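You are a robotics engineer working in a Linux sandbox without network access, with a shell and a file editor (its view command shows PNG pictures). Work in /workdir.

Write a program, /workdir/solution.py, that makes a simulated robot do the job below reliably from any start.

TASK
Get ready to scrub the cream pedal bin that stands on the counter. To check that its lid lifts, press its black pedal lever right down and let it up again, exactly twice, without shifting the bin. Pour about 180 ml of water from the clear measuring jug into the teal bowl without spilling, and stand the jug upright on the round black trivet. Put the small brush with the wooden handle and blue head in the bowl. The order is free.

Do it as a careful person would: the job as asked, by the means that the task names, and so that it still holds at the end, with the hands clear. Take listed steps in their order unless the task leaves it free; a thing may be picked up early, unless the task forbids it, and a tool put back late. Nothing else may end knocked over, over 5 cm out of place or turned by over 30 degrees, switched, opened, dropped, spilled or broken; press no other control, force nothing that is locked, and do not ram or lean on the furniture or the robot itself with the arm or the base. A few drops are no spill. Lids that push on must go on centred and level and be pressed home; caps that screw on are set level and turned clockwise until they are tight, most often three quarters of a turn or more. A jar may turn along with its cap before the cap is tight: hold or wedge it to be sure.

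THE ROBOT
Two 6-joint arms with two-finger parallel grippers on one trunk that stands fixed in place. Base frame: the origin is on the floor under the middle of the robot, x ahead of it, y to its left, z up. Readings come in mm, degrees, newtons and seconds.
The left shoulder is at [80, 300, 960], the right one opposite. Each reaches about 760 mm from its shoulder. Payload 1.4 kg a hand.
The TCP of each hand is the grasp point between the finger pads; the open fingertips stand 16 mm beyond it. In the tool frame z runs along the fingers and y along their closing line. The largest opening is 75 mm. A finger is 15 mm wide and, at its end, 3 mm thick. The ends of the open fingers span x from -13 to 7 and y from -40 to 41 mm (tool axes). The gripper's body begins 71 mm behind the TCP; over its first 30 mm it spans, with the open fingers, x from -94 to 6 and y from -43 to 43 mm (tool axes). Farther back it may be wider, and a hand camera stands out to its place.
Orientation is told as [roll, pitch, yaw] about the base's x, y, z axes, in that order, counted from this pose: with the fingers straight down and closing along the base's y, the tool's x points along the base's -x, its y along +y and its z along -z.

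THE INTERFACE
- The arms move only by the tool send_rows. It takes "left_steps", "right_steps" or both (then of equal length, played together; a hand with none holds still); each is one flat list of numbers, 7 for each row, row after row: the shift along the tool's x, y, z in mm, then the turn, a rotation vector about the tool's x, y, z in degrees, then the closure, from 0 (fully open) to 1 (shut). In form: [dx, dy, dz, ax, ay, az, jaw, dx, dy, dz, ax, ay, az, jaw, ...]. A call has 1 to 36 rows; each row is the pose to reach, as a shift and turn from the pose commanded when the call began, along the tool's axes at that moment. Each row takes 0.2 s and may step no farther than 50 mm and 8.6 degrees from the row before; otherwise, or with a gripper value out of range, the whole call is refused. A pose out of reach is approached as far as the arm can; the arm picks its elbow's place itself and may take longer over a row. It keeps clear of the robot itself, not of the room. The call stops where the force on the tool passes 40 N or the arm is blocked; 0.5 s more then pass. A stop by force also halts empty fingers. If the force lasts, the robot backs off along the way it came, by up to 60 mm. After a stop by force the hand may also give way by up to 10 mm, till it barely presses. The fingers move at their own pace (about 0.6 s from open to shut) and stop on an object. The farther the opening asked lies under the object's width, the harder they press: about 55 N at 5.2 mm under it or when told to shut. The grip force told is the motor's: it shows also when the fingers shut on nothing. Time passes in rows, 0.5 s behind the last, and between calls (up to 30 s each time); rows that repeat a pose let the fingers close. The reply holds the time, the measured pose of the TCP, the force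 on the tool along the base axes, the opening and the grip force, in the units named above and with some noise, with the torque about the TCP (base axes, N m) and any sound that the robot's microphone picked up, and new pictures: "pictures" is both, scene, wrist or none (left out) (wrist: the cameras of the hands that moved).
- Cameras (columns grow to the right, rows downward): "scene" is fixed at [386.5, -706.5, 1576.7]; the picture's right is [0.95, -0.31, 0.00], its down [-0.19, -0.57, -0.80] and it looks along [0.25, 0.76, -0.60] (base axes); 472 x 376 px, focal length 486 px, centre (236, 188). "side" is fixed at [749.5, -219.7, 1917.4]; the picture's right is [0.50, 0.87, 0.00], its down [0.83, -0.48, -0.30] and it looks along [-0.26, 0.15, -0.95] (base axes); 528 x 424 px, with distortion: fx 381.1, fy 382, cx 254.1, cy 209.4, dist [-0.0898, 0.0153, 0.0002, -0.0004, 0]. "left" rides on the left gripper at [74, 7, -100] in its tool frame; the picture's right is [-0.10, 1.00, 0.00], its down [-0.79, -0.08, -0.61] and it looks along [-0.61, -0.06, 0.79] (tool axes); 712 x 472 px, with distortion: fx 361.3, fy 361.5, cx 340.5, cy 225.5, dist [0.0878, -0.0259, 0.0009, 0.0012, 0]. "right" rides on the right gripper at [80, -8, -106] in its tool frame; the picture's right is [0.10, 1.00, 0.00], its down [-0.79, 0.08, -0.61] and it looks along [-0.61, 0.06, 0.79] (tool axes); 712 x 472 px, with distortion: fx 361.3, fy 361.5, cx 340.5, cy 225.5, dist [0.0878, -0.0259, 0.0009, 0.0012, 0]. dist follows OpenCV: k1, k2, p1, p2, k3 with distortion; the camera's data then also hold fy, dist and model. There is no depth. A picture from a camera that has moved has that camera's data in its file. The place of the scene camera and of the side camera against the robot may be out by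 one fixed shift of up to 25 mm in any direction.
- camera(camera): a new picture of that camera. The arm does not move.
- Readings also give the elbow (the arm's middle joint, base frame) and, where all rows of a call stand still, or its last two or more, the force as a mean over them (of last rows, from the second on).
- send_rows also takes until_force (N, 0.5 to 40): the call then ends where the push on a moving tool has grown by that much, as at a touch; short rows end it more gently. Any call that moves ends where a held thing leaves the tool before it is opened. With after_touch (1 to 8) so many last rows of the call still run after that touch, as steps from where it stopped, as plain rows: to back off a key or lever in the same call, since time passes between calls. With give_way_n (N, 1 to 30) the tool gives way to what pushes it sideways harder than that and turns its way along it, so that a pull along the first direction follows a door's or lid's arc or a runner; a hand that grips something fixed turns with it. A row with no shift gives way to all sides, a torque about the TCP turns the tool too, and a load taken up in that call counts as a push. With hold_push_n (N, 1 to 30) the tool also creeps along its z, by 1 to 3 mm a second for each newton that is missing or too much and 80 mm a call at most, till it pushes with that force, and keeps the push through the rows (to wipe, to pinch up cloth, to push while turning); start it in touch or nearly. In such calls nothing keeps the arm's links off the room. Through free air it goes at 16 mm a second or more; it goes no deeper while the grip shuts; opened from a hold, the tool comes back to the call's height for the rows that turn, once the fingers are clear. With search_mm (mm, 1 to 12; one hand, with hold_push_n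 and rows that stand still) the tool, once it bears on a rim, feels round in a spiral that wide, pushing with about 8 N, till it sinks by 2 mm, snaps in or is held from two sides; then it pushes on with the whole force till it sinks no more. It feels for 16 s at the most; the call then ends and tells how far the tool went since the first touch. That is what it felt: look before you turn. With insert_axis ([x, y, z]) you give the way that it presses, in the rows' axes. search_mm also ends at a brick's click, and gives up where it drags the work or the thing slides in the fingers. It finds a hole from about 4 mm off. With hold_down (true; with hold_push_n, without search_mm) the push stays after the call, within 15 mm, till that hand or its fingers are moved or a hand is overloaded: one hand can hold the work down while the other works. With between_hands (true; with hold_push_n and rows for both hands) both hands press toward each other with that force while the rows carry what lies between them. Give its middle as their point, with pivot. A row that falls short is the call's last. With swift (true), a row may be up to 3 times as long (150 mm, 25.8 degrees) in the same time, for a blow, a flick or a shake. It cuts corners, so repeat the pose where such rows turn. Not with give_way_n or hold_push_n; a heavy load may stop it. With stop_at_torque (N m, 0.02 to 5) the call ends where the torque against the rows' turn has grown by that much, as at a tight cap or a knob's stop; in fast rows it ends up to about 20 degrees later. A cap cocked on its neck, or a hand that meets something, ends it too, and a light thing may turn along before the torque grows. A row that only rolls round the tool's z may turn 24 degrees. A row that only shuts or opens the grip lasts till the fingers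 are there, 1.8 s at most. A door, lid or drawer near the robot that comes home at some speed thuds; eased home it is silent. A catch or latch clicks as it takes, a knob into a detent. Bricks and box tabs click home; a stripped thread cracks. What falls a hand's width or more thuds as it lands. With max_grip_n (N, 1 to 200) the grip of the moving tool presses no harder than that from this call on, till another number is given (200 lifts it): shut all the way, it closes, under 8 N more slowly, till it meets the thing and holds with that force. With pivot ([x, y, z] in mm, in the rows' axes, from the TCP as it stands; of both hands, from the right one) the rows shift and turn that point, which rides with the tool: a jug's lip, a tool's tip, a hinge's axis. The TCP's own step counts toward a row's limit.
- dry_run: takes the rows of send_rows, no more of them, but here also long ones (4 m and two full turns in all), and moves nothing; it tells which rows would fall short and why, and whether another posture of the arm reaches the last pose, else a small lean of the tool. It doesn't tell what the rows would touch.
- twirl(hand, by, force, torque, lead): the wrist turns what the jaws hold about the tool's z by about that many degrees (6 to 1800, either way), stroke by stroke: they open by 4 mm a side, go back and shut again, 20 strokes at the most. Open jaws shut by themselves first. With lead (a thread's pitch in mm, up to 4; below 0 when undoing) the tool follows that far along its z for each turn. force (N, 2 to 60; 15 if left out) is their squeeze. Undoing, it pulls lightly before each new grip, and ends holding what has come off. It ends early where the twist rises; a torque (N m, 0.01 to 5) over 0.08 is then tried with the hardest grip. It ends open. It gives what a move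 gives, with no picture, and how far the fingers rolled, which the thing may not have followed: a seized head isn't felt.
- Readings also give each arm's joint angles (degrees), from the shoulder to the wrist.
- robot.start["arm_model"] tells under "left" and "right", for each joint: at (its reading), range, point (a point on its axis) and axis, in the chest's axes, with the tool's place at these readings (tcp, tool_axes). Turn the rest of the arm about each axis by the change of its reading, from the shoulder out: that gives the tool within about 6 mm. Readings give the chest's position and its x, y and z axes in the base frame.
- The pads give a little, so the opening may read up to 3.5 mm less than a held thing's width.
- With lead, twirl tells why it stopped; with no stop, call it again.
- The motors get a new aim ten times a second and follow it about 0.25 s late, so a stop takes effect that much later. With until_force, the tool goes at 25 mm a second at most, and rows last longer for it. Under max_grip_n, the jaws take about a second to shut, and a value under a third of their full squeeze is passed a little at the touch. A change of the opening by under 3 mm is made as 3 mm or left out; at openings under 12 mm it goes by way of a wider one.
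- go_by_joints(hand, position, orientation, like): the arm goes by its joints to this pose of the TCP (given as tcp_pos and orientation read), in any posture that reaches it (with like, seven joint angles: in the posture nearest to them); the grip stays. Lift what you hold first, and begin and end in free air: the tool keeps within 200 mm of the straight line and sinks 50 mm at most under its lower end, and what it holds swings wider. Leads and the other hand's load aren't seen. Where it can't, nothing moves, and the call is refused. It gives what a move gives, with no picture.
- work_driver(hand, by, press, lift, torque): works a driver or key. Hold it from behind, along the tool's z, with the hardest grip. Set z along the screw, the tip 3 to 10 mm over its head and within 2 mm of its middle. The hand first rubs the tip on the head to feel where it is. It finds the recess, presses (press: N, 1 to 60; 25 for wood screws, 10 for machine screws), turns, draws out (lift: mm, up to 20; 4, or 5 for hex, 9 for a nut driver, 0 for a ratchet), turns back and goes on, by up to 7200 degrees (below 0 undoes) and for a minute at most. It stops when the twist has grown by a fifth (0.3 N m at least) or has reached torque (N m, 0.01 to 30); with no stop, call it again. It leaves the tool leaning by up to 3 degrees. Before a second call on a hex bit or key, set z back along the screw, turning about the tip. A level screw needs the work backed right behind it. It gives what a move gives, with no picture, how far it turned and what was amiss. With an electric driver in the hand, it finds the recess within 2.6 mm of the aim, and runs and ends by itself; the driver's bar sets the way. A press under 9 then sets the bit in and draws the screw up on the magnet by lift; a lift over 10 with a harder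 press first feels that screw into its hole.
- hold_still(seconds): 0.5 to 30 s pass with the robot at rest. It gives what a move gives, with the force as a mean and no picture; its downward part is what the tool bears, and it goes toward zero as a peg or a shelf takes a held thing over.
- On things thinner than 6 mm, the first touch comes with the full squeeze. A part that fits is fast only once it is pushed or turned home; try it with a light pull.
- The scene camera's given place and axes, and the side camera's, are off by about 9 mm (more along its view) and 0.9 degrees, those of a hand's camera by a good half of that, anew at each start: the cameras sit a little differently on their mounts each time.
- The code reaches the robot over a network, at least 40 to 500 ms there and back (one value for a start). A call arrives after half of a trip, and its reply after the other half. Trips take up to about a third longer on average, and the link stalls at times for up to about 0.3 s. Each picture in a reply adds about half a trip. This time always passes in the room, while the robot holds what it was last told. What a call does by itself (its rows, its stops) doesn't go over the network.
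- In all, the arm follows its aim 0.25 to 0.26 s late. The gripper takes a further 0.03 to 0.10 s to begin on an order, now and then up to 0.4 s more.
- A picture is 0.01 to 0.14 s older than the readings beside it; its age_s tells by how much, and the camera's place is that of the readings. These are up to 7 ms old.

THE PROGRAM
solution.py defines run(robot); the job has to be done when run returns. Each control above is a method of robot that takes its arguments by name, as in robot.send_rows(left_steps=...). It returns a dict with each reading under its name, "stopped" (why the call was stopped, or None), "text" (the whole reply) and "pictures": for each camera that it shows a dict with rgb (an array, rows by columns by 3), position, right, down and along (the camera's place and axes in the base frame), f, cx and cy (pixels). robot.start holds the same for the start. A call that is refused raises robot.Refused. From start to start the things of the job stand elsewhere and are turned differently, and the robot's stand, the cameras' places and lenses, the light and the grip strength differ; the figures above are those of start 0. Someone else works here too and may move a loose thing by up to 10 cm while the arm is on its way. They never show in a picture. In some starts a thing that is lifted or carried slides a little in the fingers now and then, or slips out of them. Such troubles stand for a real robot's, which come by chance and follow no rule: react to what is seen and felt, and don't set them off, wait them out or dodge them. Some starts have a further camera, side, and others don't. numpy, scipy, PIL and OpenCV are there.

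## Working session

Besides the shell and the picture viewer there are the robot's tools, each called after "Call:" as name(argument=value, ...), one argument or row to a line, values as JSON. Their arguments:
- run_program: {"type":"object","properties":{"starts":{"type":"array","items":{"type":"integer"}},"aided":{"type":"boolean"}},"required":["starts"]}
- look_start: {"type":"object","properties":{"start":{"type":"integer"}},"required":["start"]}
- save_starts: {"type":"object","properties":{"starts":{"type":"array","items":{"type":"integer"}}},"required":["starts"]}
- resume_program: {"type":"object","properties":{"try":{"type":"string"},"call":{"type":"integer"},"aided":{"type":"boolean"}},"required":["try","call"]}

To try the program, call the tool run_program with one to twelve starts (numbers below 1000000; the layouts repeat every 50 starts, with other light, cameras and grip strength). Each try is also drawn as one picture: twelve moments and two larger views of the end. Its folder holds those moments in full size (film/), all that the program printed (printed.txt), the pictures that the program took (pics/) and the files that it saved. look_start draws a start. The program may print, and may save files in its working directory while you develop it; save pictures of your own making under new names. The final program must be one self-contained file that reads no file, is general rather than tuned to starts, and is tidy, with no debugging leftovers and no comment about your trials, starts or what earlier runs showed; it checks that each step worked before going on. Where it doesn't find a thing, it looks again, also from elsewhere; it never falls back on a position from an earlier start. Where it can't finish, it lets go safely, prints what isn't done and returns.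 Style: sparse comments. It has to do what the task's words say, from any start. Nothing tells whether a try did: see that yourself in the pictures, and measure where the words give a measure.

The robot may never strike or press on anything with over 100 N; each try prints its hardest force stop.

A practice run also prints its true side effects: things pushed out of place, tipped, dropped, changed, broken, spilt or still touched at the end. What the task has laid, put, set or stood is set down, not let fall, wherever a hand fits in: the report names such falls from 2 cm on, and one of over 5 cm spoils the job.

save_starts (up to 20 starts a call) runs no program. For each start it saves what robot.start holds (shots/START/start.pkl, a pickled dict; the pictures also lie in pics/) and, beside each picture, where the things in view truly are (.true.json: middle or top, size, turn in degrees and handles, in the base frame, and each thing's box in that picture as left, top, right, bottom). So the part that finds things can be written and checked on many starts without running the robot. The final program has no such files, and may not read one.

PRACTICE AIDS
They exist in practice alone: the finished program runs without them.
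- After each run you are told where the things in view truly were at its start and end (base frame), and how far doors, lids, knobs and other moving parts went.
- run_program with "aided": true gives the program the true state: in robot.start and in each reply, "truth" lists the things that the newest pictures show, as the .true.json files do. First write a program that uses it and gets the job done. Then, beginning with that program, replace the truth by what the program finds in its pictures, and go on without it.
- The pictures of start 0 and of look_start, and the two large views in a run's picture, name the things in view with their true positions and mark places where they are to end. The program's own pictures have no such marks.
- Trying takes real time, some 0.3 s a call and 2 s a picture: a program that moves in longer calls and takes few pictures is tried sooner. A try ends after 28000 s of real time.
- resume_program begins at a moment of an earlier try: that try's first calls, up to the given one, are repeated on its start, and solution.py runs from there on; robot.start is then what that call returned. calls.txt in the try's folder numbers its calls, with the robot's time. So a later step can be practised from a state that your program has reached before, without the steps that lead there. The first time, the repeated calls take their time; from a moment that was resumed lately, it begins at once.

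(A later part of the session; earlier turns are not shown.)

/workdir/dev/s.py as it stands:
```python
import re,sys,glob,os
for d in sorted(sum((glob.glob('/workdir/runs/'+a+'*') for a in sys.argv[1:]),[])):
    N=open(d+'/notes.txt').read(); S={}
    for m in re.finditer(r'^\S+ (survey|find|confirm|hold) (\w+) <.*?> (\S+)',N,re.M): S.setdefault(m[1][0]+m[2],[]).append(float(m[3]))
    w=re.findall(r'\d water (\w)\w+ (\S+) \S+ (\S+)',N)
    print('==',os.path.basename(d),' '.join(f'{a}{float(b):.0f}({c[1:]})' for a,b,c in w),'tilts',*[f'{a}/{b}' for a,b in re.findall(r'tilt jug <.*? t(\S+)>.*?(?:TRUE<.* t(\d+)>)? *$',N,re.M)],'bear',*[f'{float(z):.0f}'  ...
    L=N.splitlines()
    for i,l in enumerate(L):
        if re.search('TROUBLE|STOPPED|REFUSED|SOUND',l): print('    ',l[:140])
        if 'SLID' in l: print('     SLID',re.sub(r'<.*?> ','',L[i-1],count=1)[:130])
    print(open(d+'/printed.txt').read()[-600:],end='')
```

Call:
run_program(
  starts=[601,605,608,612,619,626,629,632],
  aided=true,
)

```text
start 601: the program ran to its end; ended at 389 s after 205 calls; force stops 0; side effects: none; picture: runs/054_start601/film.png
truly, at the start (base frame, mm): pedal middle [570.0, 250.0, 954.0], turned to -0.0 degrees (shut 0.0, open 6.0); measuring jug middle [730.0, -165.0, 987.0], turned -90.0 degrees; teal bowl middle [630.0, 30.0, 949.0], turned -90.0 degrees; trivet top [551.0, -228.0, 933.0], turned -89.0 degrees; pastry brush middle [550.0, -48.0, 921.0], turned 0.0 degrees; trivet middle [551.0, -228.0, 924.0], turned -89.0 degrees; pedal bin middle [720.0, 250.0, 1087.0], turned -90.0 degrees; mushroom gills middle [571.0, -524.0, 940.0], turned -90.0 degrees; mushroom gills middle [563.0, -534.0, 940.0], turned -90.0 degrees; mushroom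 gills middle [590.0, -521.0, 940.0], turned -90.0 degrees; mushroom gills middle [562.0, -556.0, 940.0], turned -90.0 degrees; front right burner knob middle [574.0, 620.0, 848.0], turned to 0.0 degrees (shut 0.0, open 190.0); mushroom gills middle [609.0, -524.0, 940.0], turned -90.0 degrees; mushroom gills middle [566.0, -572.0, 940.0], turned -90.0 degrees; portobello mushroom middle [590.0, -550.0, 933.0], turned -90.0 degrees; mushroom stem middle [590.0, -550.0, 951.0], turned -90.0 degrees
truly, at the end (base frame, mm): pedal middle [570.0, 250.0, 954.0], turned to -0.0 degrees (shut 0.0, open 6.0); measuring jug middle [565.0, -245.0, 1005.0], turned -71.0 degrees; teal bowl middle [630.0, 30.0, 949.0], turned -90.0 degrees; trivet top [551.0, -228.0, 933.0], turned -89.0 degrees; pastry brush middle [589.0, 45.0, 978.0], turned -20.0 degrees; mushroom gills middle [563.0, -534.0, 940.0], turned -90.0 degrees; mushroom gills middle [562.0, -556.0, 940.0], turned -90.0 degrees; mushroom gills middle [571.0, -524.0, 940.0], turned -90.0 degrees; mushroom gills middle [566.0, -572.0, 940.0], turned -90.0 degrees; mushroom gills middle [590.0, -521.0, 940.0], turned -90.0 degrees; mushroom stem middle [590.0, -550.0, 951.0], turned -90.0 degrees; mushroom gills middle [578.0, -578.0, 940.0], turned -90.0 degrees; portobello mushroom middle [590.0, -550.0, 933.0], turned -90.0 degrees; mushroom gills middle [609.0, -524.0, 940.0], turned -90.0 degrees; trivet middle [551.0, -228.0, 924.0], turned -89.0 degrees; mushroom gills middle [602.0, -578.0, 940.0], turned -90.0 degrees
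truly, parts that move: pedal turns from 0 (shut) to 6 (open) degrees: -0 at the start, -0 to 6.5 on the way, -0 at the end; front right burner knob turns from 0 (shut) to 190 (open) degrees: 0 at the start, 0 to 0 on the way, 0 at the end; pedal bin lid turns from 0 (shut) to 94 (open) degrees: -0 at the start, -0 to -0 on the way, -0 at the end; top kitchen unit drawer slides from 0 (shut) to 635 (open) mm: 0 at the start, 0 to 0 on the way, 0 at the end; second kitchen unit drawer slides from 0 (shut) to 635 (open) mm: 0 at the start, 0 to 0 on the way, 0 at the end
The bowl holds about 182 ml.

start 605: the program ran to its end; ended at 520 s after 247 calls; force stops 0; side effects: none; picture: runs/054_start605/film.png
truly, at the start (base frame, mm): pedal middle [570.0, 250.0, 954.0], turned to -0.0 degrees (shut 0.0, open 6.0); measuring jug middle [735.0, -267.0, 987.0], turned 97.0 degrees; teal bowl middle [630.0, 30.0, 949.0], turned -90.0 degrees; trivet top [560.0, -190.0, 933.0], turned -90.0 degrees; pastry brush middle [550.0, -48.0, 921.0], turned 0.0 degrees; trivet middle [560.0, -190.0, 924.0], turned -90.0 degrees; pedal bin middle [720.0, 250.0, 1087.0], turned -90.0 degrees; mushroom gills middle [571.0, -524.0, 940.0], turned -90.0 degrees; mushroom gills middle [563.0, -534.0, 940.0], turned -90.0 degrees; mushroom gills middle [590.0, -521.0, 940.0], turned -90.0 degrees; mushroom gills middle [562.0, -556.0, 940.0], turned -90.0 degrees; front right burner knob middle [574.0, 620.0, 848.0], turned to 0.0 degrees (shut 0.0, open 190.0); mushroom gills middle [609.0, -524.0, 940.0], turned -90.0 degrees; mushroom gills middle [566.0, -572.0, 940.0], turned -90.0 degrees; portobello mushroom middle [590.0, -550.0, 933.0], turned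 -90.0 degrees; mushroom stem middle [590.0, -550.0, 951.0], turned -90.0 degrees
truly, at the end (base frame, mm): pedal middle [570.0, 250.0, 954.0], turned to -0.0 degrees (shut 0.0, open 6.0); measuring jug middle [553.0, -187.0, 1005.0], turned 151.0 degrees; teal bowl middle [630.0, 30.0, 949.0], turned -90.0 degrees; trivet top [560.0, -190.0, 933.0], turned -90.0 degrees; pastry brush middle [591.0, 53.0, 977.0], turned -30.0 degrees; mushroom gills middle [563.0, -534.0, 940.0], turned -90.0 degrees; mushroom gills middle [562.0, -556.0, 940.0], turned -90.0 degrees; mushroom gills middle [571.0, -524.0, 940.0], turned -90.0 degrees; mushroom gills middle [566.0, -572.0, 940.0], turned -90.0 degrees; mushroom gills middle [590.0, -521.0, 940.0], turned -90.0 degrees; mushroom stem middle [590.0, -550.0, 951.0], turned -90.0 degrees; mushroom gills middle [578.0, -578.0, 940.0], turned -90.0 degrees; portobello mushroom middle [590.0, -550.0, 933.0], turned -90.0 degrees; mushroom gills middle [609.0, -524.0, 940.0], turned -90.0 degrees; mushroom gills middle [602.0, -578.0, 940.0], turned -90.0 degrees; mushroom gills middle [617.0, -534.0, 940.0], turned -90.0 degrees
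truly, parts that move: pedal turns from 0 (shut) to 6 (open) degrees: -0 at the start, -0 to 6.5 on the way, -0 at the end; front right burner knob turns from 0 (shut) to 190 (open) degrees: 0 at the start, 0 to 0 on the way, 0 at the end; pedal bin lid turns from 0 (shut) to 94 (open) degrees: -0 at the start, -0 to -0 on the way, -0 at the end; top kitchen unit drawer slides from 0 (shut) to 635 (open) mm: 0 at the start, 0 to 0 on the way, 0 at the end; second kitchen unit drawer slides from 0 (shut) to 635 (open) mm: 0 at the start, 0 to 0 on the way, 0 at the end
The bowl holds about 169 ml.

start 608: the program ran to its end; ended at 1309 s after 293 calls; force stops 0; side effects: water jug tipped; spilled 80 ml or g; water jug was dropped, not set down; something was spilt; picture: runs/054_start608/film.png
truly, at the start (base frame, mm): pedal middle [470.0, 250.0, 954.0], turned to -0.0 degrees (shut 0.0, open 6.0); measuring jug middle [617.0, -169.0, 987.0], turned 89.0 degrees; teal bowl middle [530.0, 30.0, 949.0], turned -90.0 degrees; trivet top [439.0, -214.0, 933.0], turned 83.0 degrees; pastry brush middle [450.0, -48.0, 921.0], turned 0.0 degrees; trivet middle [439.0, -214.0, 924.0], turned 83.0 degrees; pedal bin middle [620.0, 250.0, 1087.0], turned -90.0 degrees; front right burner knob middle [474.0, 620.0, 848.0], turned to 0.0 degrees (shut 0.0, open 190.0); top kitchen unit drawer middle [688.0, 244.0, 790.0], slid to 0.0 (shut 0.0, open 635.0); left pot cupboard door middle [417.0, -284.0, 518.0], turned to 0.0 degrees (shut 0.0, open 108.0)
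truly, at the end (base frame, mm): pedal middle [470.0, 250.0, 954.0], turned to -0.0 degrees (shut 0.0, open 6.0); measuring jug middle [350.0, 228.0, 48.0], turned 54.0 degrees; teal bowl middle [530.0, 30.0, 949.0], turned -90.0 degrees; trivet top [439.0, -214.0, 933.0], turned 83.0 degrees; pastry brush middle [491.0, 52.0, 977.0], turned -29.0 degrees; mushroom gills middle [463.0, -534.0, 940.0], turned -90.0 degrees; mushroom gills middle [471.0, -524.0, 940.0], turned -90.0 degrees; mushroom gills middle [462.0, -556.0, 940.0], turned -90.0 degrees; mushroom gills middle [490.0, -521.0, 940.0], turned -90.0 degrees; mushroom gills middle [466.0, -572.0, 940.0], turned -90.0 degrees; mushroom stem middle [490.0, -550.0, 951.0], turned -90.0 degrees; portobello mushroom middle [490.0, -550.0, 933.0], turned -90.0 degrees; mushroom gills middle [509.0, -524.0, 940.0], turned -90.0 degrees; mushroom gills middle [478.0, -578.0, 940.0], turned -90.0 degrees; mushroom gills middle [517.0, -534.0, 940.0], turned -90.0 degrees; mushroom gills middle [502.0, -578.0, 940.0], turned -90.0 degrees
truly, parts that move: pedal turns from 0 (shut) to 6 (open) degrees: -0 at the start, -0 to 6.5 on the way, -0 at the end; front right burner knob turns from 0 (shut) to 190 (open) degrees: 0 at the start, 0 to 0 on the way, 0 at the end; top kitchen unit drawer slides from 0 (shut) to 635 (open) mm: 0 at the start, 0 to 0 on the way, 0 at the end; left pot cupboard door turns from 0 (shut) to 108 (open) degrees: 0 at the start, 0 to 0 on the way, 0 at the end; pedal bin lid turns from 0 (shut) to 94 (open) degrees: -0 at the start, -0 to -0 on the way, -0 at the end; second kitchen unit drawer slides from 0 (shut) to 635 (open) mm: 0 at the start, 0 to 0 on the way, 0 at the end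; kitchen scale tare button slides from 0 (shut) to 2 (open) mm: -0 at the start, -0 to -0 on the way, -0 at the end
Not done: standing the jug on the trivet (the jug is not to be seen)
The bowl holds about 170 ml.

start 612: the program ran to its end; ended at 438 s after 198 calls; force stops 0; side effects: none; picture: runs/054_start612/film.png
truly, at the start (base frame, mm): pedal middle [520.0, 300.0, 954.0], turned to -0.0 degrees (shut 0.0, open 6.0); measuring jug middle [680.0, -115.0, 987.0], turned -90.0 degrees; teal bowl middle [580.0, 80.0, 949.0], turned -90.0 degrees; trivet top [493.0, -208.0, 933.0], turned 2.0 degrees; pastry brush middle [500.0, 2.0, 921.0], turned 0.0 degrees; trivet middle [493.0, -208.0, 924.0], turned 2.0 degrees; mushroom gills middle [513.0, -484.0, 940.0], turned -90.0 degrees; mushroom gills middle [521.0, -474.0, 940.0], turned -90.0 degrees; mushroom gills middle [512.0, -506.0, 940.0], turned -90.0 degrees; mushroom gills middle [540.0, -471.0, 940.0], turned -90.0 degrees; mushroom gills middle [516.0, -522.0, 940.0], turned -90.0 degrees; mushroom gills middle [559.0, -474.0, 940.0], turned -90.0 degrees; portobello mushroom middle [540.0, -500.0, 933.0], turned -90.0 degrees; mushroom stem middle [540.0, -500.0, 951.0], turned -90.0 degrees; mushroom gills middle [528.0, -528.0, 940.0], turned -90.0 degrees; mushroom gills middle [567.0, -484.0, 940.0], turned -90.0 degrees
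truly, at the end (base frame, mm): pedal middle [520.0, 300.0, 954.0], turned to -0.0 degrees (shut 0.0, open 6.0); measuring jug middle [510.0, -225.0, 1005.0], turned -62.0 degrees; teal bowl middle [580.0, 80.0, 949.0], turned -90.0 degrees; trivet top [493.0, -208.0, 933.0], turned 2.0 degrees; pastry brush middle [538.0, 95.0, 978.0], turned -20.0 degrees; mushroom gills middle [513.0, -484.0, 940.0], turned -90.0 degrees; mushroom gills middle [512.0, -506.0, 940.0], turned -90.0 degrees; mushroom gills middle [521.0, -474.0, 940.0], turned -90.0 degrees; mushroom gills middle [516.0, -522.0, 940.0], turned -90.0 degrees; mushroom stem middle [540.0, -500.0, 951.0], turned -90.0 degrees; mushroom gills middle [540.0, -471.0, 940.0], turned -90.0 degrees; mushroom gills middle [528.0, -528.0, 940.0], turned -90.0 degrees; portobello mushroom middle [540.0, -500.0, 933.0], turned -90.0 degrees; mushroom gills middle [559.0, -474.0, 940.0], turned -90.0 degrees; mushroom gills middle [552.0, -528.0, 940.0], turned -90.0 degrees; mushroom gills middle [567.0, -484.0, 940.0], turned -90.0 degrees
truly, parts that move: pedal turns from 0 (shut) to 6 (open) degrees: -0 at the start, -0 to 6.5 on the way, -0 at the end; pedal bin lid turns from 0 (shut) to 94 (open) degrees: -0 at the start, -0 to -0 on the way, -0 at the end; top kitchen unit drawer slides from 0 (shut) to 635 (open) mm: 0 at the start, 0 to 0 on the way, 0 at the end; front right burner knob turns from 0 (shut) to 190 (open) degrees: 0 at the start, 0 to 0 on the way, 0 at the end; second kitchen unit drawer slides from 0 (shut) to 635 (open) mm: 0 at the start, 0 to 0 on the way, 0 at the end
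The bowl holds about 177 ml.

start 619: the program ran to its end; ended at 439 s after 209 calls; force stops 0; side effects: none; picture: runs/054_start619/film.png
truly, at the start (base frame, mm): pedal middle [470.0, 250.0, 954.0], turned to -0.0 degrees (shut 0.0, open 6.0); measuring jug middle [630.0, -165.0, 987.0], turned -90.0 degrees; teal bowl middle [530.0, 30.0, 949.0], turned -90.0 degrees; trivet top [449.0, -249.0, 933.0], turned -1.0 degrees; pastry brush middle [450.0, -48.0, 921.0], turned 0.0 degrees; trivet middle [449.0, -249.0, 924.0], turned -1.0 degrees; mushroom gills middle [471.0, -524.0, 940.0], turned -90.0 degrees; mushroom gills middle [463.0, -534.0, 940.0], turned -90.0 degrees; mushroom gills middle [490.0, -521.0, 940.0], turned -90.0 degrees; mushroom gills middle [462.0, -556.0, 940.0], turned -90.0 degrees; mushroom gills middle [509.0, -524.0, 940.0], turned -90.0 degrees; mushroom gills middle [466.0, -572.0, 940.0], turned -90.0 degrees; portobello mushroom middle [490.0, -550.0, 933.0], turned -90.0 degrees; mushroom stem middle [490.0, -550.0, 951.0], turned -90.0 degrees; mushroom gills middle [517.0, -534.0, 940.0], turned -90.0 degrees; mushroom gills middle [478.0, -578.0, 940.0], turned -90.0 degrees
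truly, at the end (base frame, mm): pedal middle [470.0, 250.0, 954.0], turned to -0.0 degrees (shut 0.0, open 6.0); measuring jug middle [467.0, -265.0, 1005.0], turned -60.0 degrees; teal bowl middle [530.0, 30.0, 949.0], turned -90.0 degrees; trivet top [449.0, -249.0, 933.0], turned -1.0 degrees; pastry brush middle [492.0, 53.0, 977.0], turned -30.0 degrees; mushroom gills middle [463.0, -534.0, 940.0], turned -90.0 degrees; mushroom gills middle [471.0, -524.0, 940.0], turned -90.0 degrees; mushroom gills middle [462.0, -556.0, 940.0], turned -90.0 degrees; mushroom gills middle [490.0, -521.0, 940.0], turned -90.0 degrees; mushroom gills middle [466.0, -572.0, 940.0], turned -90.0 degrees; mushroom stem middle [490.0, -550.0, 951.0], turned -90.0 degrees; mushroom gills middle [509.0, -524.0, 940.0], turned -90.0 degrees; portobello mushroom middle [490.0, -550.0, 933.0], turned -90.0 degrees; mushroom gills middle [478.0, -578.0, 940.0], turned -90.0 degrees; trivet middle [449.0, -249.0, 924.0], turned -1.0 degrees; mushroom gills middle [517.0, -534.0, 940.0], turned -90.0 degrees
truly, parts that move: pedal turns from 0 (shut) to 6 (open) degrees: -0 at the start, -0 to 6.5 on the way, -0 at the end; pedal bin lid turns from 0 (shut) to 94 (open) degrees: -0 at the start, -0 to -0 on the way, -0 at the end; top kitchen unit drawer slides from 0 (shut) to 635 (open) mm: 0 at the start, 0 to 0 on the way, 0 at the end; second kitchen unit drawer slides from 0 (shut) to 635 (open) mm: 0 at the start, 0 to 0 on the way, 0 at the end; kitchen timer dial turns from 0 (shut) to 355 (open) degrees: 0 at the start, 0 to 0 on the way, 0 at the end
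The bowl holds about 180 ml.

start 626: the program ran to its end; ended at 554 s after 265 calls; force stops 0; side effects: none; picture: runs/054_start626/film.png
truly, at the start (base frame, mm): pedal middle [570.0, 350.0, 954.0], turned to -0.0 degrees (shut 0.0, open 6.0); measuring jug middle [730.0, -65.0, 987.0], turned -90.0 degrees; teal bowl middle [630.0, 130.0, 949.0], turned -90.0 degrees; trivet top [544.0, -167.0, 933.0], turned -90.0 degrees; pastry brush middle [550.0, 52.0, 921.0], turned 0.0 degrees; trivet middle [544.0, -167.0, 924.0], turned -90.0 degrees; mushroom gills middle [563.0, -434.0, 940.0], turned -90.0 degrees; mushroom gills middle [571.0, -424.0, 940.0], turned -90.0 degrees; mushroom gills middle [562.0, -456.0, 940.0], turned -90.0 degrees; mushroom gills middle [590.0, -421.0, 940.0], turned -90.0 degrees; mushroom gills middle [566.0, -472.0, 940.0], turned -90.0 degrees; portobello mushroom middle [590.0, -450.0, 933.0], turned -90.0 degrees; mushroom gills middle [609.0, -424.0, 940.0], turned -90.0 degrees; mushroom stem middle [590.0, -450.0, 951.0], turned -90.0 degrees; mushroom gills middle [578.0, -478.0, 940.0], turned -90.0 degrees; mushroom gills middle [617.0, -434.0, 940.0], turned -90.0 degrees
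truly, at the end (base frame, mm): pedal middle [570.0, 350.0, 954.0], turned to -0.0 degrees (shut 0.0, open 6.0); measuring jug middle [559.0, -183.0, 1005.0], turned -70.0 degrees; teal bowl middle [630.0, 130.0, 949.0], turned -90.0 degrees; trivet top [544.0, -167.0, 933.0], turned -90.0 degrees; pastry brush middle [587.0, 147.0, 977.0], turned -19.0 degrees; mushroom gills middle [562.0, -456.0, 940.0], turned -90.0 degrees; mushroom gills middle [563.0, -434.0, 940.0], turned -90.0 degrees; mushroom gills middle [566.0, -472.0, 940.0], turned -90.0 degrees; mushroom gills middle [571.0, -424.0, 940.0], turned -90.0 degrees; mushroom gills middle [578.0, -478.0, 940.0], turned -90.0 degrees; mushroom stem middle [590.0, -450.0, 951.0], turned -90.0 degrees; mushroom gills middle [590.0, -421.0, 940.0], turned -90.0 degrees; portobello mushroom middle [590.0, -450.0, 933.0], turned -90.0 degrees; mushroom gills middle [602.0, -478.0, 940.0], turned -90.0 degrees; mushroom gills middle [609.0, -424.0, 940.0], turned -90.0 degrees; mushroom gills middle [614.0, -472.0, 940.0], turned -90.0 degrees
truly, parts that move: pedal turns from 0 (shut) to 6 (open) degrees: -0 at the start, -0 to 6.5 on the way, -0 at the end; pedal bin lid turns from 0 (shut) to 94 (open) degrees: -0 at the start, -0 to -0 on the way, -0 at the end; top kitchen unit drawer slides from 0 (shut) to 635 (open) mm: 0 at the start, 0 to 0 on the way, 0 at the end
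The bowl holds about 187 ml.

start 629: the program ran to its end; ended at 413 s after 202 calls; force stops 0; side effects: none; picture: runs/054_start629/film.png
truly, at the start (base frame, mm): pedal middle [570.0, 250.0, 954.0], turned to -0.0 degrees (shut 0.0, open 6.0); measuring jug middle [752.0, -182.0, 987.0], turned -90.0 degrees; teal bowl middle [630.0, 30.0, 949.0], turned -90.0 degrees; trivet top [572.0, -283.0, 933.0], turned -99.0 degrees; pastry brush middle [550.0, -48.0, 921.0], turned 0.0 degrees; trivet middle [572.0, -283.0, 924.0], turned -99.0 degrees; pedal bin middle [720.0, 250.0, 1087.0], turned -90.0 degrees; mushroom gills middle [571.0, -524.0, 940.0], turned -90.0 degrees; mushroom gills middle [563.0, -534.0, 940.0], turned -90.0 degrees; mushroom gills middle [590.0, -521.0, 940.0], turned -90.0 degrees; mushroom gills middle [562.0, -556.0, 940.0], turned -90.0 degrees; front right burner knob middle [574.0, 620.0, 848.0], turned to 0.0 degrees (shut 0.0, open 190.0); mushroom gills middle [609.0, -524.0, 940.0], turned -90.0 degrees; mushroom gills middle [566.0, -572.0, 940.0], turned -90.0 degrees; portobello mushroom middle [590.0, -550.0, 933.0], turned -90.0 degrees; mushroom stem middle [590.0, -550.0, 951.0], turned -90.0 degrees
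truly, at the end (base frame, mm): pedal middle [570.0, 250.0, 954.0], turned to -0.0 degrees (shut 0.0, open 6.0); measuring jug middle [585.0, -299.0, 1005.0], turned -72.0 degrees; teal bowl middle [630.0, 30.0, 949.0], turned -90.0 degrees; trivet top [572.0, -283.0, 933.0], turned -99.0 degrees; pastry brush middle [592.0, 54.0, 977.0], turned -31.0 degrees; mushroom gills middle [563.0, -534.0, 940.0], turned -90.0 degrees; mushroom gills middle [562.0, -556.0, 940.0], turned -90.0 degrees; mushroom gills middle [571.0, -524.0, 940.0], turned -90.0 degrees; mushroom gills middle [566.0, -572.0, 940.0], turned -90.0 degrees; mushroom gills middle [590.0, -521.0, 940.0], turned -90.0 degrees; mushroom stem middle [590.0, -550.0, 951.0], turned -90.0 degrees; mushroom gills middle [578.0, -578.0, 940.0], turned -90.0 degrees; portobello mushroom middle [590.0, -550.0, 933.0], turned -90.0 degrees; trivet middle [572.0, -283.0, 924.0], turned -99.0 degrees; mushroom gills middle [609.0, -524.0, 940.0], turned -90.0 degrees; mushroom gills middle [602.0, -578.0, 940.0], turned -90.0 degrees
truly, parts that move: pedal turns from 0 (shut) to 6 (open) degrees: -0 at the start, -0 to 6.5 on the way, -0 at the end; front right burner knob turns from 0 (shut) to 190 (open) degrees: 0 at the start, 0 to 0 on the way, 0 at the end; pedal bin lid turns from 0 (shut) to 94 (open) degrees: -0 at the start, -0 to -0 on the way, -0 at the end; top kitchen unit drawer slides from 0 (shut) to 635 (open) mm: 0 at the start, 0 to 0 on the way, 0 at the end; second kitchen unit drawer slides from 0 (shut) to 635 (open) mm: 0 at the start, 0 to 0 on the way, 0 at the end
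The bowl holds about 186 ml.

start 632: the program ran to its end; ended at 373 s after 148 calls; force stops 0; side effects: none; picture: runs/054_start632/film.png
truly, at the start (base frame, mm): pedal middle [470.0, 250.0, 954.0], turned to -0.0 degrees (shut 0.0, open 6.0); measuring jug middle [630.0, -165.0, 987.0], turned -90.0 degrees; teal bowl middle [530.0, 30.0, 949.0], turned -90.0 degrees; trivet top [457.0, -216.0, 933.0], turned -95.0 degrees; pastry brush middle [450.0, -48.0, 921.0], turned 0.0 degrees; trivet middle [457.0, -216.0, 924.0], turned -95.0 degrees; mushroom gills middle [463.0, -534.0, 940.0], turned -90.0 degrees; mushroom gills middle [471.0, -524.0, 940.0], turned -90.0 degrees; mushroom gills middle [462.0, -556.0, 940.0], turned -90.0 degrees; mushroom gills middle [490.0, -521.0, 940.0], turned -90.0 degrees; mushroom gills middle [466.0, -572.0, 940.0], turned -90.0 degrees; mushroom gills middle [509.0, -524.0, 940.0], turned -90.0 degrees; portobello mushroom middle [490.0, -550.0, 933.0], turned -90.0 degrees; mushroom stem middle [490.0, -550.0, 951.0], turned -90.0 degrees; mushroom gills middle [478.0, -578.0, 940.0], turned -90.0 degrees; mushroom gills middle [517.0, -534.0, 940.0], turned -90.0 degrees
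truly, at the end (base frame, mm): pedal middle [470.0, 250.0, 954.0], turned to -0.0 degrees (shut 0.0, open 6.0); measuring jug middle [469.0, -228.0, 1005.0], turned -60.0 degrees; teal bowl middle [530.0, 30.0, 949.0], turned -90.0 degrees; trivet top [457.0, -216.0, 933.0], turned -95.0 degrees; pastry brush middle [491.0, 54.0, 976.0], turned -31.0 degrees; mushroom gills middle [463.0, -534.0, 940.0], turned -90.0 degrees; mushroom gills middle [471.0, -524.0, 940.0], turned -90.0 degrees; mushroom gills middle [462.0, -556.0, 940.0], turned -90.0 degrees; mushroom gills middle [490.0, -521.0, 940.0], turned -90.0 degrees; mushroom gills middle [466.0, -572.0, 940.0], turned -90.0 degrees; mushroom stem middle [490.0, -550.0, 951.0], turned -90.0 degrees; portobello mushroom middle [490.0, -550.0, 933.0], turned -90.0 degrees; mushroom gills middle [509.0, -524.0, 940.0], turned -90.0 degrees; mushroom gills middle [478.0, -578.0, 940.0], turned -90.0 degrees; mushroom gills middle [517.0, -534.0, 940.0], turned -90.0 degrees; mushroom gills middle [502.0, -578.0, 940.0], turned -90.0 degrees
truly, parts that move: pedal turns from 0 (shut) to 6 (open) degrees: -0 at the start, -0 to 6.5 on the way, -0 at the end; pedal bin lid turns from 0 (shut) to 94 (open) degrees: -0 at the start, -0 to -0 on the way, -0 at the end; front right burner knob turns from 0 (shut) to 190 (open) degrees: 0 at the start, 0 to 0 on the way, 0 at the end; top kitchen unit drawer slides from 0 (shut) to 635 (open) mm: 0 at the start, 0 to 0 on the way, 0 at the end
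The bowl holds about 189 ml.
```

```bash
cd /workdir && python dev/s.py 054 2>&1 | cut -c1-200; cut -c1-190 runs/054_start608/notes.txt | sed -n 28,90p
```

```text
== 054_start601 j296(.32) j118(.32) b182(.54) tilts 69.4/70 71.4/72 bear -1 -29 8 -1 -29 6 low: hjug0.28 cpu 142 time 388.6 
The bowl holds about 182 ml.
== 054_start605 j278(.32) j102(.28) b169(.47) tilts 70.9/72 72.5/73 bear -1 -28 6 -1 -29 9 low: sjug0.27 fjug0.26 cbowl0.2 cpu 202 time 519.6 
The bowl holds about 169 ml.
== 054_start608 j266(.29) b170(.58) tilts 71.8/72 73.8/74 bear -2 -30 9 -2 -30 8 low: fjug0.09 cbowl0.2 cpu 815 time 1308.5 
     SLID 70/20 hold jug 0.43 0 [0.31 1.5 -18.6] [-1.4 0.87 -2.4] TRUE<604 -190 933 y-95 t3>
     SLID 76/22 hold jug 0.32 0 [-0.87 7.7 -27.3] [-0.86 0.40 -0.94] TRUE<405 134 941 y-40 t4>
     91/25 STOPPED stopped in row 13 (right hand): the held thing left the tool; the commanded pose is now the measured one 
     92/25 TROUBLE stopped in row 13 (right hand): the held thing left the tool; the commanded pose is now the measured one 
     115/35 TROUBLE the jug is not to be seen 
     133/43 TROUBLE no hand can look at the jug 
     155/53 TROUBLE the jug is not to be seen 
     176/63 TROUBLE the jug is not to be seen 
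     198/73 TROUBLE the jug is not to be seen 
     219/83 TROUBLE the jug is not to be seen 
     248/91 STOPPED stopped in row 8 (left hand): the held thing left the tool; the commanded pose is now the measured one 
     249/91 TROUBLE stopped in row 8 (left hand): the held thing left the tool; the commanded pose is now the measured one 
Not done: standing the jug on the trivet (the jug is not to be seen)
The bowl holds about 170 ml.
== 054_start612 j240(.28) j69(.29) b177(.55) tilts 73.8/74 76.9/77 bear -2 -29 7 -2 -30 7 low: hjug0.24 hbrush0.28 cpu 140 time 437.9 
The bowl holds about 177 ml.
== 054_start619 j265(.29) j84(.33) b180(.57) tilts 71.4/72 74.4/75 bear -2 -29 8 -2 -30 9 low: hjug0.22 cbrush0.15 cpu 161 time 439.2 
     SLID 101/24 hold jug 0.26 0.13 [0.37 -0.22 -9.8] [7.5 -0.66 0.10] TRUE<618 -77 1045 y-51 t52>
     SLID 131/26 hold jug 0.34 0.13 [0.39 -1.2 -17.1] [7.8 -1.2 1.1] TRUE<460 -247 960 y120 t0>
     164/39 TROUBLE the brush is no longer where it was 
The bowl holds about 180 ml.
== 054_start626 j232(.28) j59(.31) b187(.53) tilts 74.4/75 78.1/78 bear -2 -29 6 -2 -29 7 low: hjug0.27 cbrush0.16 cpu 152 time 553.7 
     SLID 181/26 hold jug 0.30 0.17 [-0.06 -0.94 -9.8] [-0.83 -0.79 0.79] TRUE<554 -167 955 y110 t1>
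     219/39 TROUBLE the brush is no longer where it was 
The bowl holds about 187 ml.
== 054_start629 j252(.33) j71(.31) b186(.52) tilts 73.1/74 75.0/75 75.6/76 bear -2 -29 6 -1 -29 9 low: hjug0.24 cpu 138 time 413.4 
The bowl holds about 186 ml.
== 054_start632 j252(.30) j65(.35) b189(.59) tilts 72.6/74 75.5/77 bear -2 -29 9 -2 -29 9 low: hjug0.25 cpu 140 time 372.7 
     SLID 70/22 hold jug 0.25 0.20 [0.91 -6.3 -0.29] [-0.05 -0.18 1.4] TRUE<608 -118 947 y121 t6>
     SLID 75/24 hold jug 0.28 0.18 [0.36 -1.5 -5.4] [6.5 0.06 1.2] TRUE<588 -94 1051 y-58 t53>
The bowl holds about 189 ml.
46/13 bear [28.0 4] [-1.4 1.7 -29.8] [6.5] 
47/13 bear [-10.0 0] [0.13 0.85 8.5] [-0.00] 
48/13 STEP pouring 180 ml into the bowl 
48/13 look_at bowl right 1.3 
48/13 route right 0 [138.1 102.6] 2 
50/14 relocate right [-0.12 -0.13 -0.01 0.12 -0.14 -0.25] 107 42 0.28 [0.16 -1.6 0.87] 
50/14 look_at bowl right 1.2 
50/14 route right 0 [102.6 76.0] 2 
52/15 relocate right [0.07 0.02 0.05 0.08 -0.02 0.14] 360 89 0.24 [-0.53 0.36 -0.38] 
52/15 find bowl <532.9 24.2 915.0 y0.0 t0.0> 0.39 [0.42 0.51 0.26 0.34] TRUE<530 30 949 y-90 t0>
52/15 look_at jug right 1.4 
52/15 route right 0 [76.0 71.7] 2 
54/16 relocate right [0.27 -0.02 0.04 0.04 0.05 0.13] 355 100 0.20 [-1.3 1.6 0.02] 
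54/16 look_at jug right 1.3 
54/16 route right 0 [71.7 61.9] 2 
56/17 relocate right [-0.05 -0.10 -0.02 -0.08 0.01 0.06] 70 45 0.22 [-0.05 -0.17 0.55] 
56/17 find jug <618.4 -188.8 913.8 y-91.7 t0.0> 0.37 [0.39 0.29 0.65 0.25 0.05 1.1 -0.15] TRUE<617 -185 915 y-91 t0>
56/17 water jug 266.4 38.0 0.29 0.16 8.8 
56/17 take_jug right 68.0 1.0 29.5 8.3 
56/17 take_jug right 73.0 1.0 23.9 6.0 
56/17 take_jug right 78.0 1.0 17.7 3.7 
56/17 route right 2 [62.4 42.7] 3 
61/18 relocate right [-0.03 -0.05 0.06 0.05 -0.03 -0.16] 89 7 0.25 [-0.21 -0.82 -0.11] 
61/18 confirm jug <620.1 -189.4 914.5 y-90.1 t0.0> 0.33 3.2 [0.38 0.31 0.00 0.39 0.08 1.2 0.00] TRUE<617 -185 915 y-91 t0>
61/18 approach jug <618.5 -188.5 914.1 y-91.4 t0.0> TRUE<617 -185 915 y-91 t0>
64/19 relocate right [0.17 -0.10 -0.01 0.09 -0.04 0.02] 170 10 0.21 [-0.79 1.0 0.71] 
64/19 confirm jug <619.5 -188.5 914.7 y-90.6 t0.0> 0.37 1.9 [0.33 0.29 0.35 0.39 0.01 1.2 0.02] TRUE<617 -185 915 y-91 t0>
64/19 approach jug <619.8 -189.1 914.6 y-90.2 t0.0> TRUE<617 -185 915 y-91 t0>
68/19 gripped jug 9.7 <-95.0 -8.2 84.4 y-87.0 t111.4> TRUE<618 -186 916 y-91 t0>
70/20 hold jug <606.0 -190.4 932.9 y-93.6 t2.1> 0.43 0 [0.31 1.5 -18.6] [-1.4 0.87 -2.4] TRUE<604 -190 933 y-95 t3>
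70/20 SLID 
70/20 pour <-0.0 -0.0 0.0 y-40.0 t0.0> 34.7 
70/20 look_at bowl left 0.63 
70/20 route left 0 [66.6 110.3] 2 
72/21 relocate left [0.30 -0.02 -0.07 -0.45 -0.32 -0.38] 244 108 0.25 [0.92 -0.24 0.52] 
72/21 confirm bowl <536.2 20.8 913.5 y-0.0 t0.0> 0.39 5.0 [0.46 0.45 0.31 0.34] TRUE<530 30 949 y-90 t0>
73/21 route right 22 [12.2 35.4] 6 
76/22 hold jug <410.5 133.5 941.8 y-41.1 t0.5> 0.32 0 [-0.87 7.7 -27.3] [-0.86 0.40 -0.94] TRUE<405 134 941 y-40 t4>
76/22 SLID 
78/22 look_at bowl left -0.59 
78/22 route left 0 [44.0 55.5] 2 
80/23 relocate left [0.08 0.05 0.04 0.01 -0.19 0.10] 139 48 0.24 [0.21 -0.03 -0.45] 
80/23 confirm bowl <536.2 20.1 913.3 y-0.0 t0.0> 0.27 0.70 [0.43 0.25 0.08 0.34] TRUE<530 30 949 y-90 t0>
82/24 hold jug <398.8 133.9 1000.7 y-37.4 t52.6> 0.36 0.35 [0.56 8.7 -25.5] [-4.9 0.88 2.1] TRUE<434 107 1055 y142 t53>
82/24 look_at bowl left -0.55 
83/25 relocate left [0.04 0.04 -0.05 0.01 -0.05 0.02] 199 87 0.24 [0.17 0.10 0.04] 
83/25 confirm bowl <531.7 23.3 914.0 y-0.0 t0.0> 0.20 5.2 [0.21 0.24 0.11 0.25] TRUE<530 30 949 y-90 t0>
83/25 confirm bowl <529.7 25.8 915.3 y-0.0 t0.0> 0.20 8.4 WIDE TRUE<530 30 949 y-90 t0>
86/25 tilt jug <403.9 131.1 1026.4 y-41.7 t71.8> <403.9 131.8 1029.1 y-40.0 t71.7> 156.5 109.9 TRUE<451 92 1063 y143 t72>
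88/25 tilt jug <405.2 130.4 1031.3 y-41.2 t73.8> <404.9 131.0 1033.5 y-40.0 t73.8> 179.3 87.1 TRUE<453 91 1066 y144 t74>
91/25 STOPPED stopped in row 13 (right hand): the held thing left the tool; the commanded pose is now the measured one 
92/25 TROUBLE stopped in row 13 (right hand): the held thing left the tool; the commanded pose is now the measured one 
95/25 STEP pouring 180 ml into the bowl 
95/25 STEP standing the jug on the trivet 
95/25 look_at jug left 1.3 
95/25 route left 0 [16.1 33.7] 2 
97/26 relocate left [0.14 -0.11 -0.03 0.10 0.27 0.01] 446 214 0.26 [-0.93 0.76 0.60] 
97/26 look_at jug right 1.2 
97/26 route right 10 [63.7 32.6] 5 
99/27 relocate right [-0.01 0.05 0.25 0.04 -0.05 -0.08] 340 77 0.25 [0.06 -0.91 -1.5] 
99/27 leaning jug <400.6 111.6 916.6 y-96.7 t10.6> 0.21 0.13 TRUE<350 228 48 y54 t86>
99/27 find jug <400.6 111.6 916.6 y-96.7 t10.6> 0.21 [-0.15 0.29 0.19 -0.08 0.10 0.88 0.21] TRUE<350 228 48 y54 t86>
99/27 look_at jug right 1.2 
```

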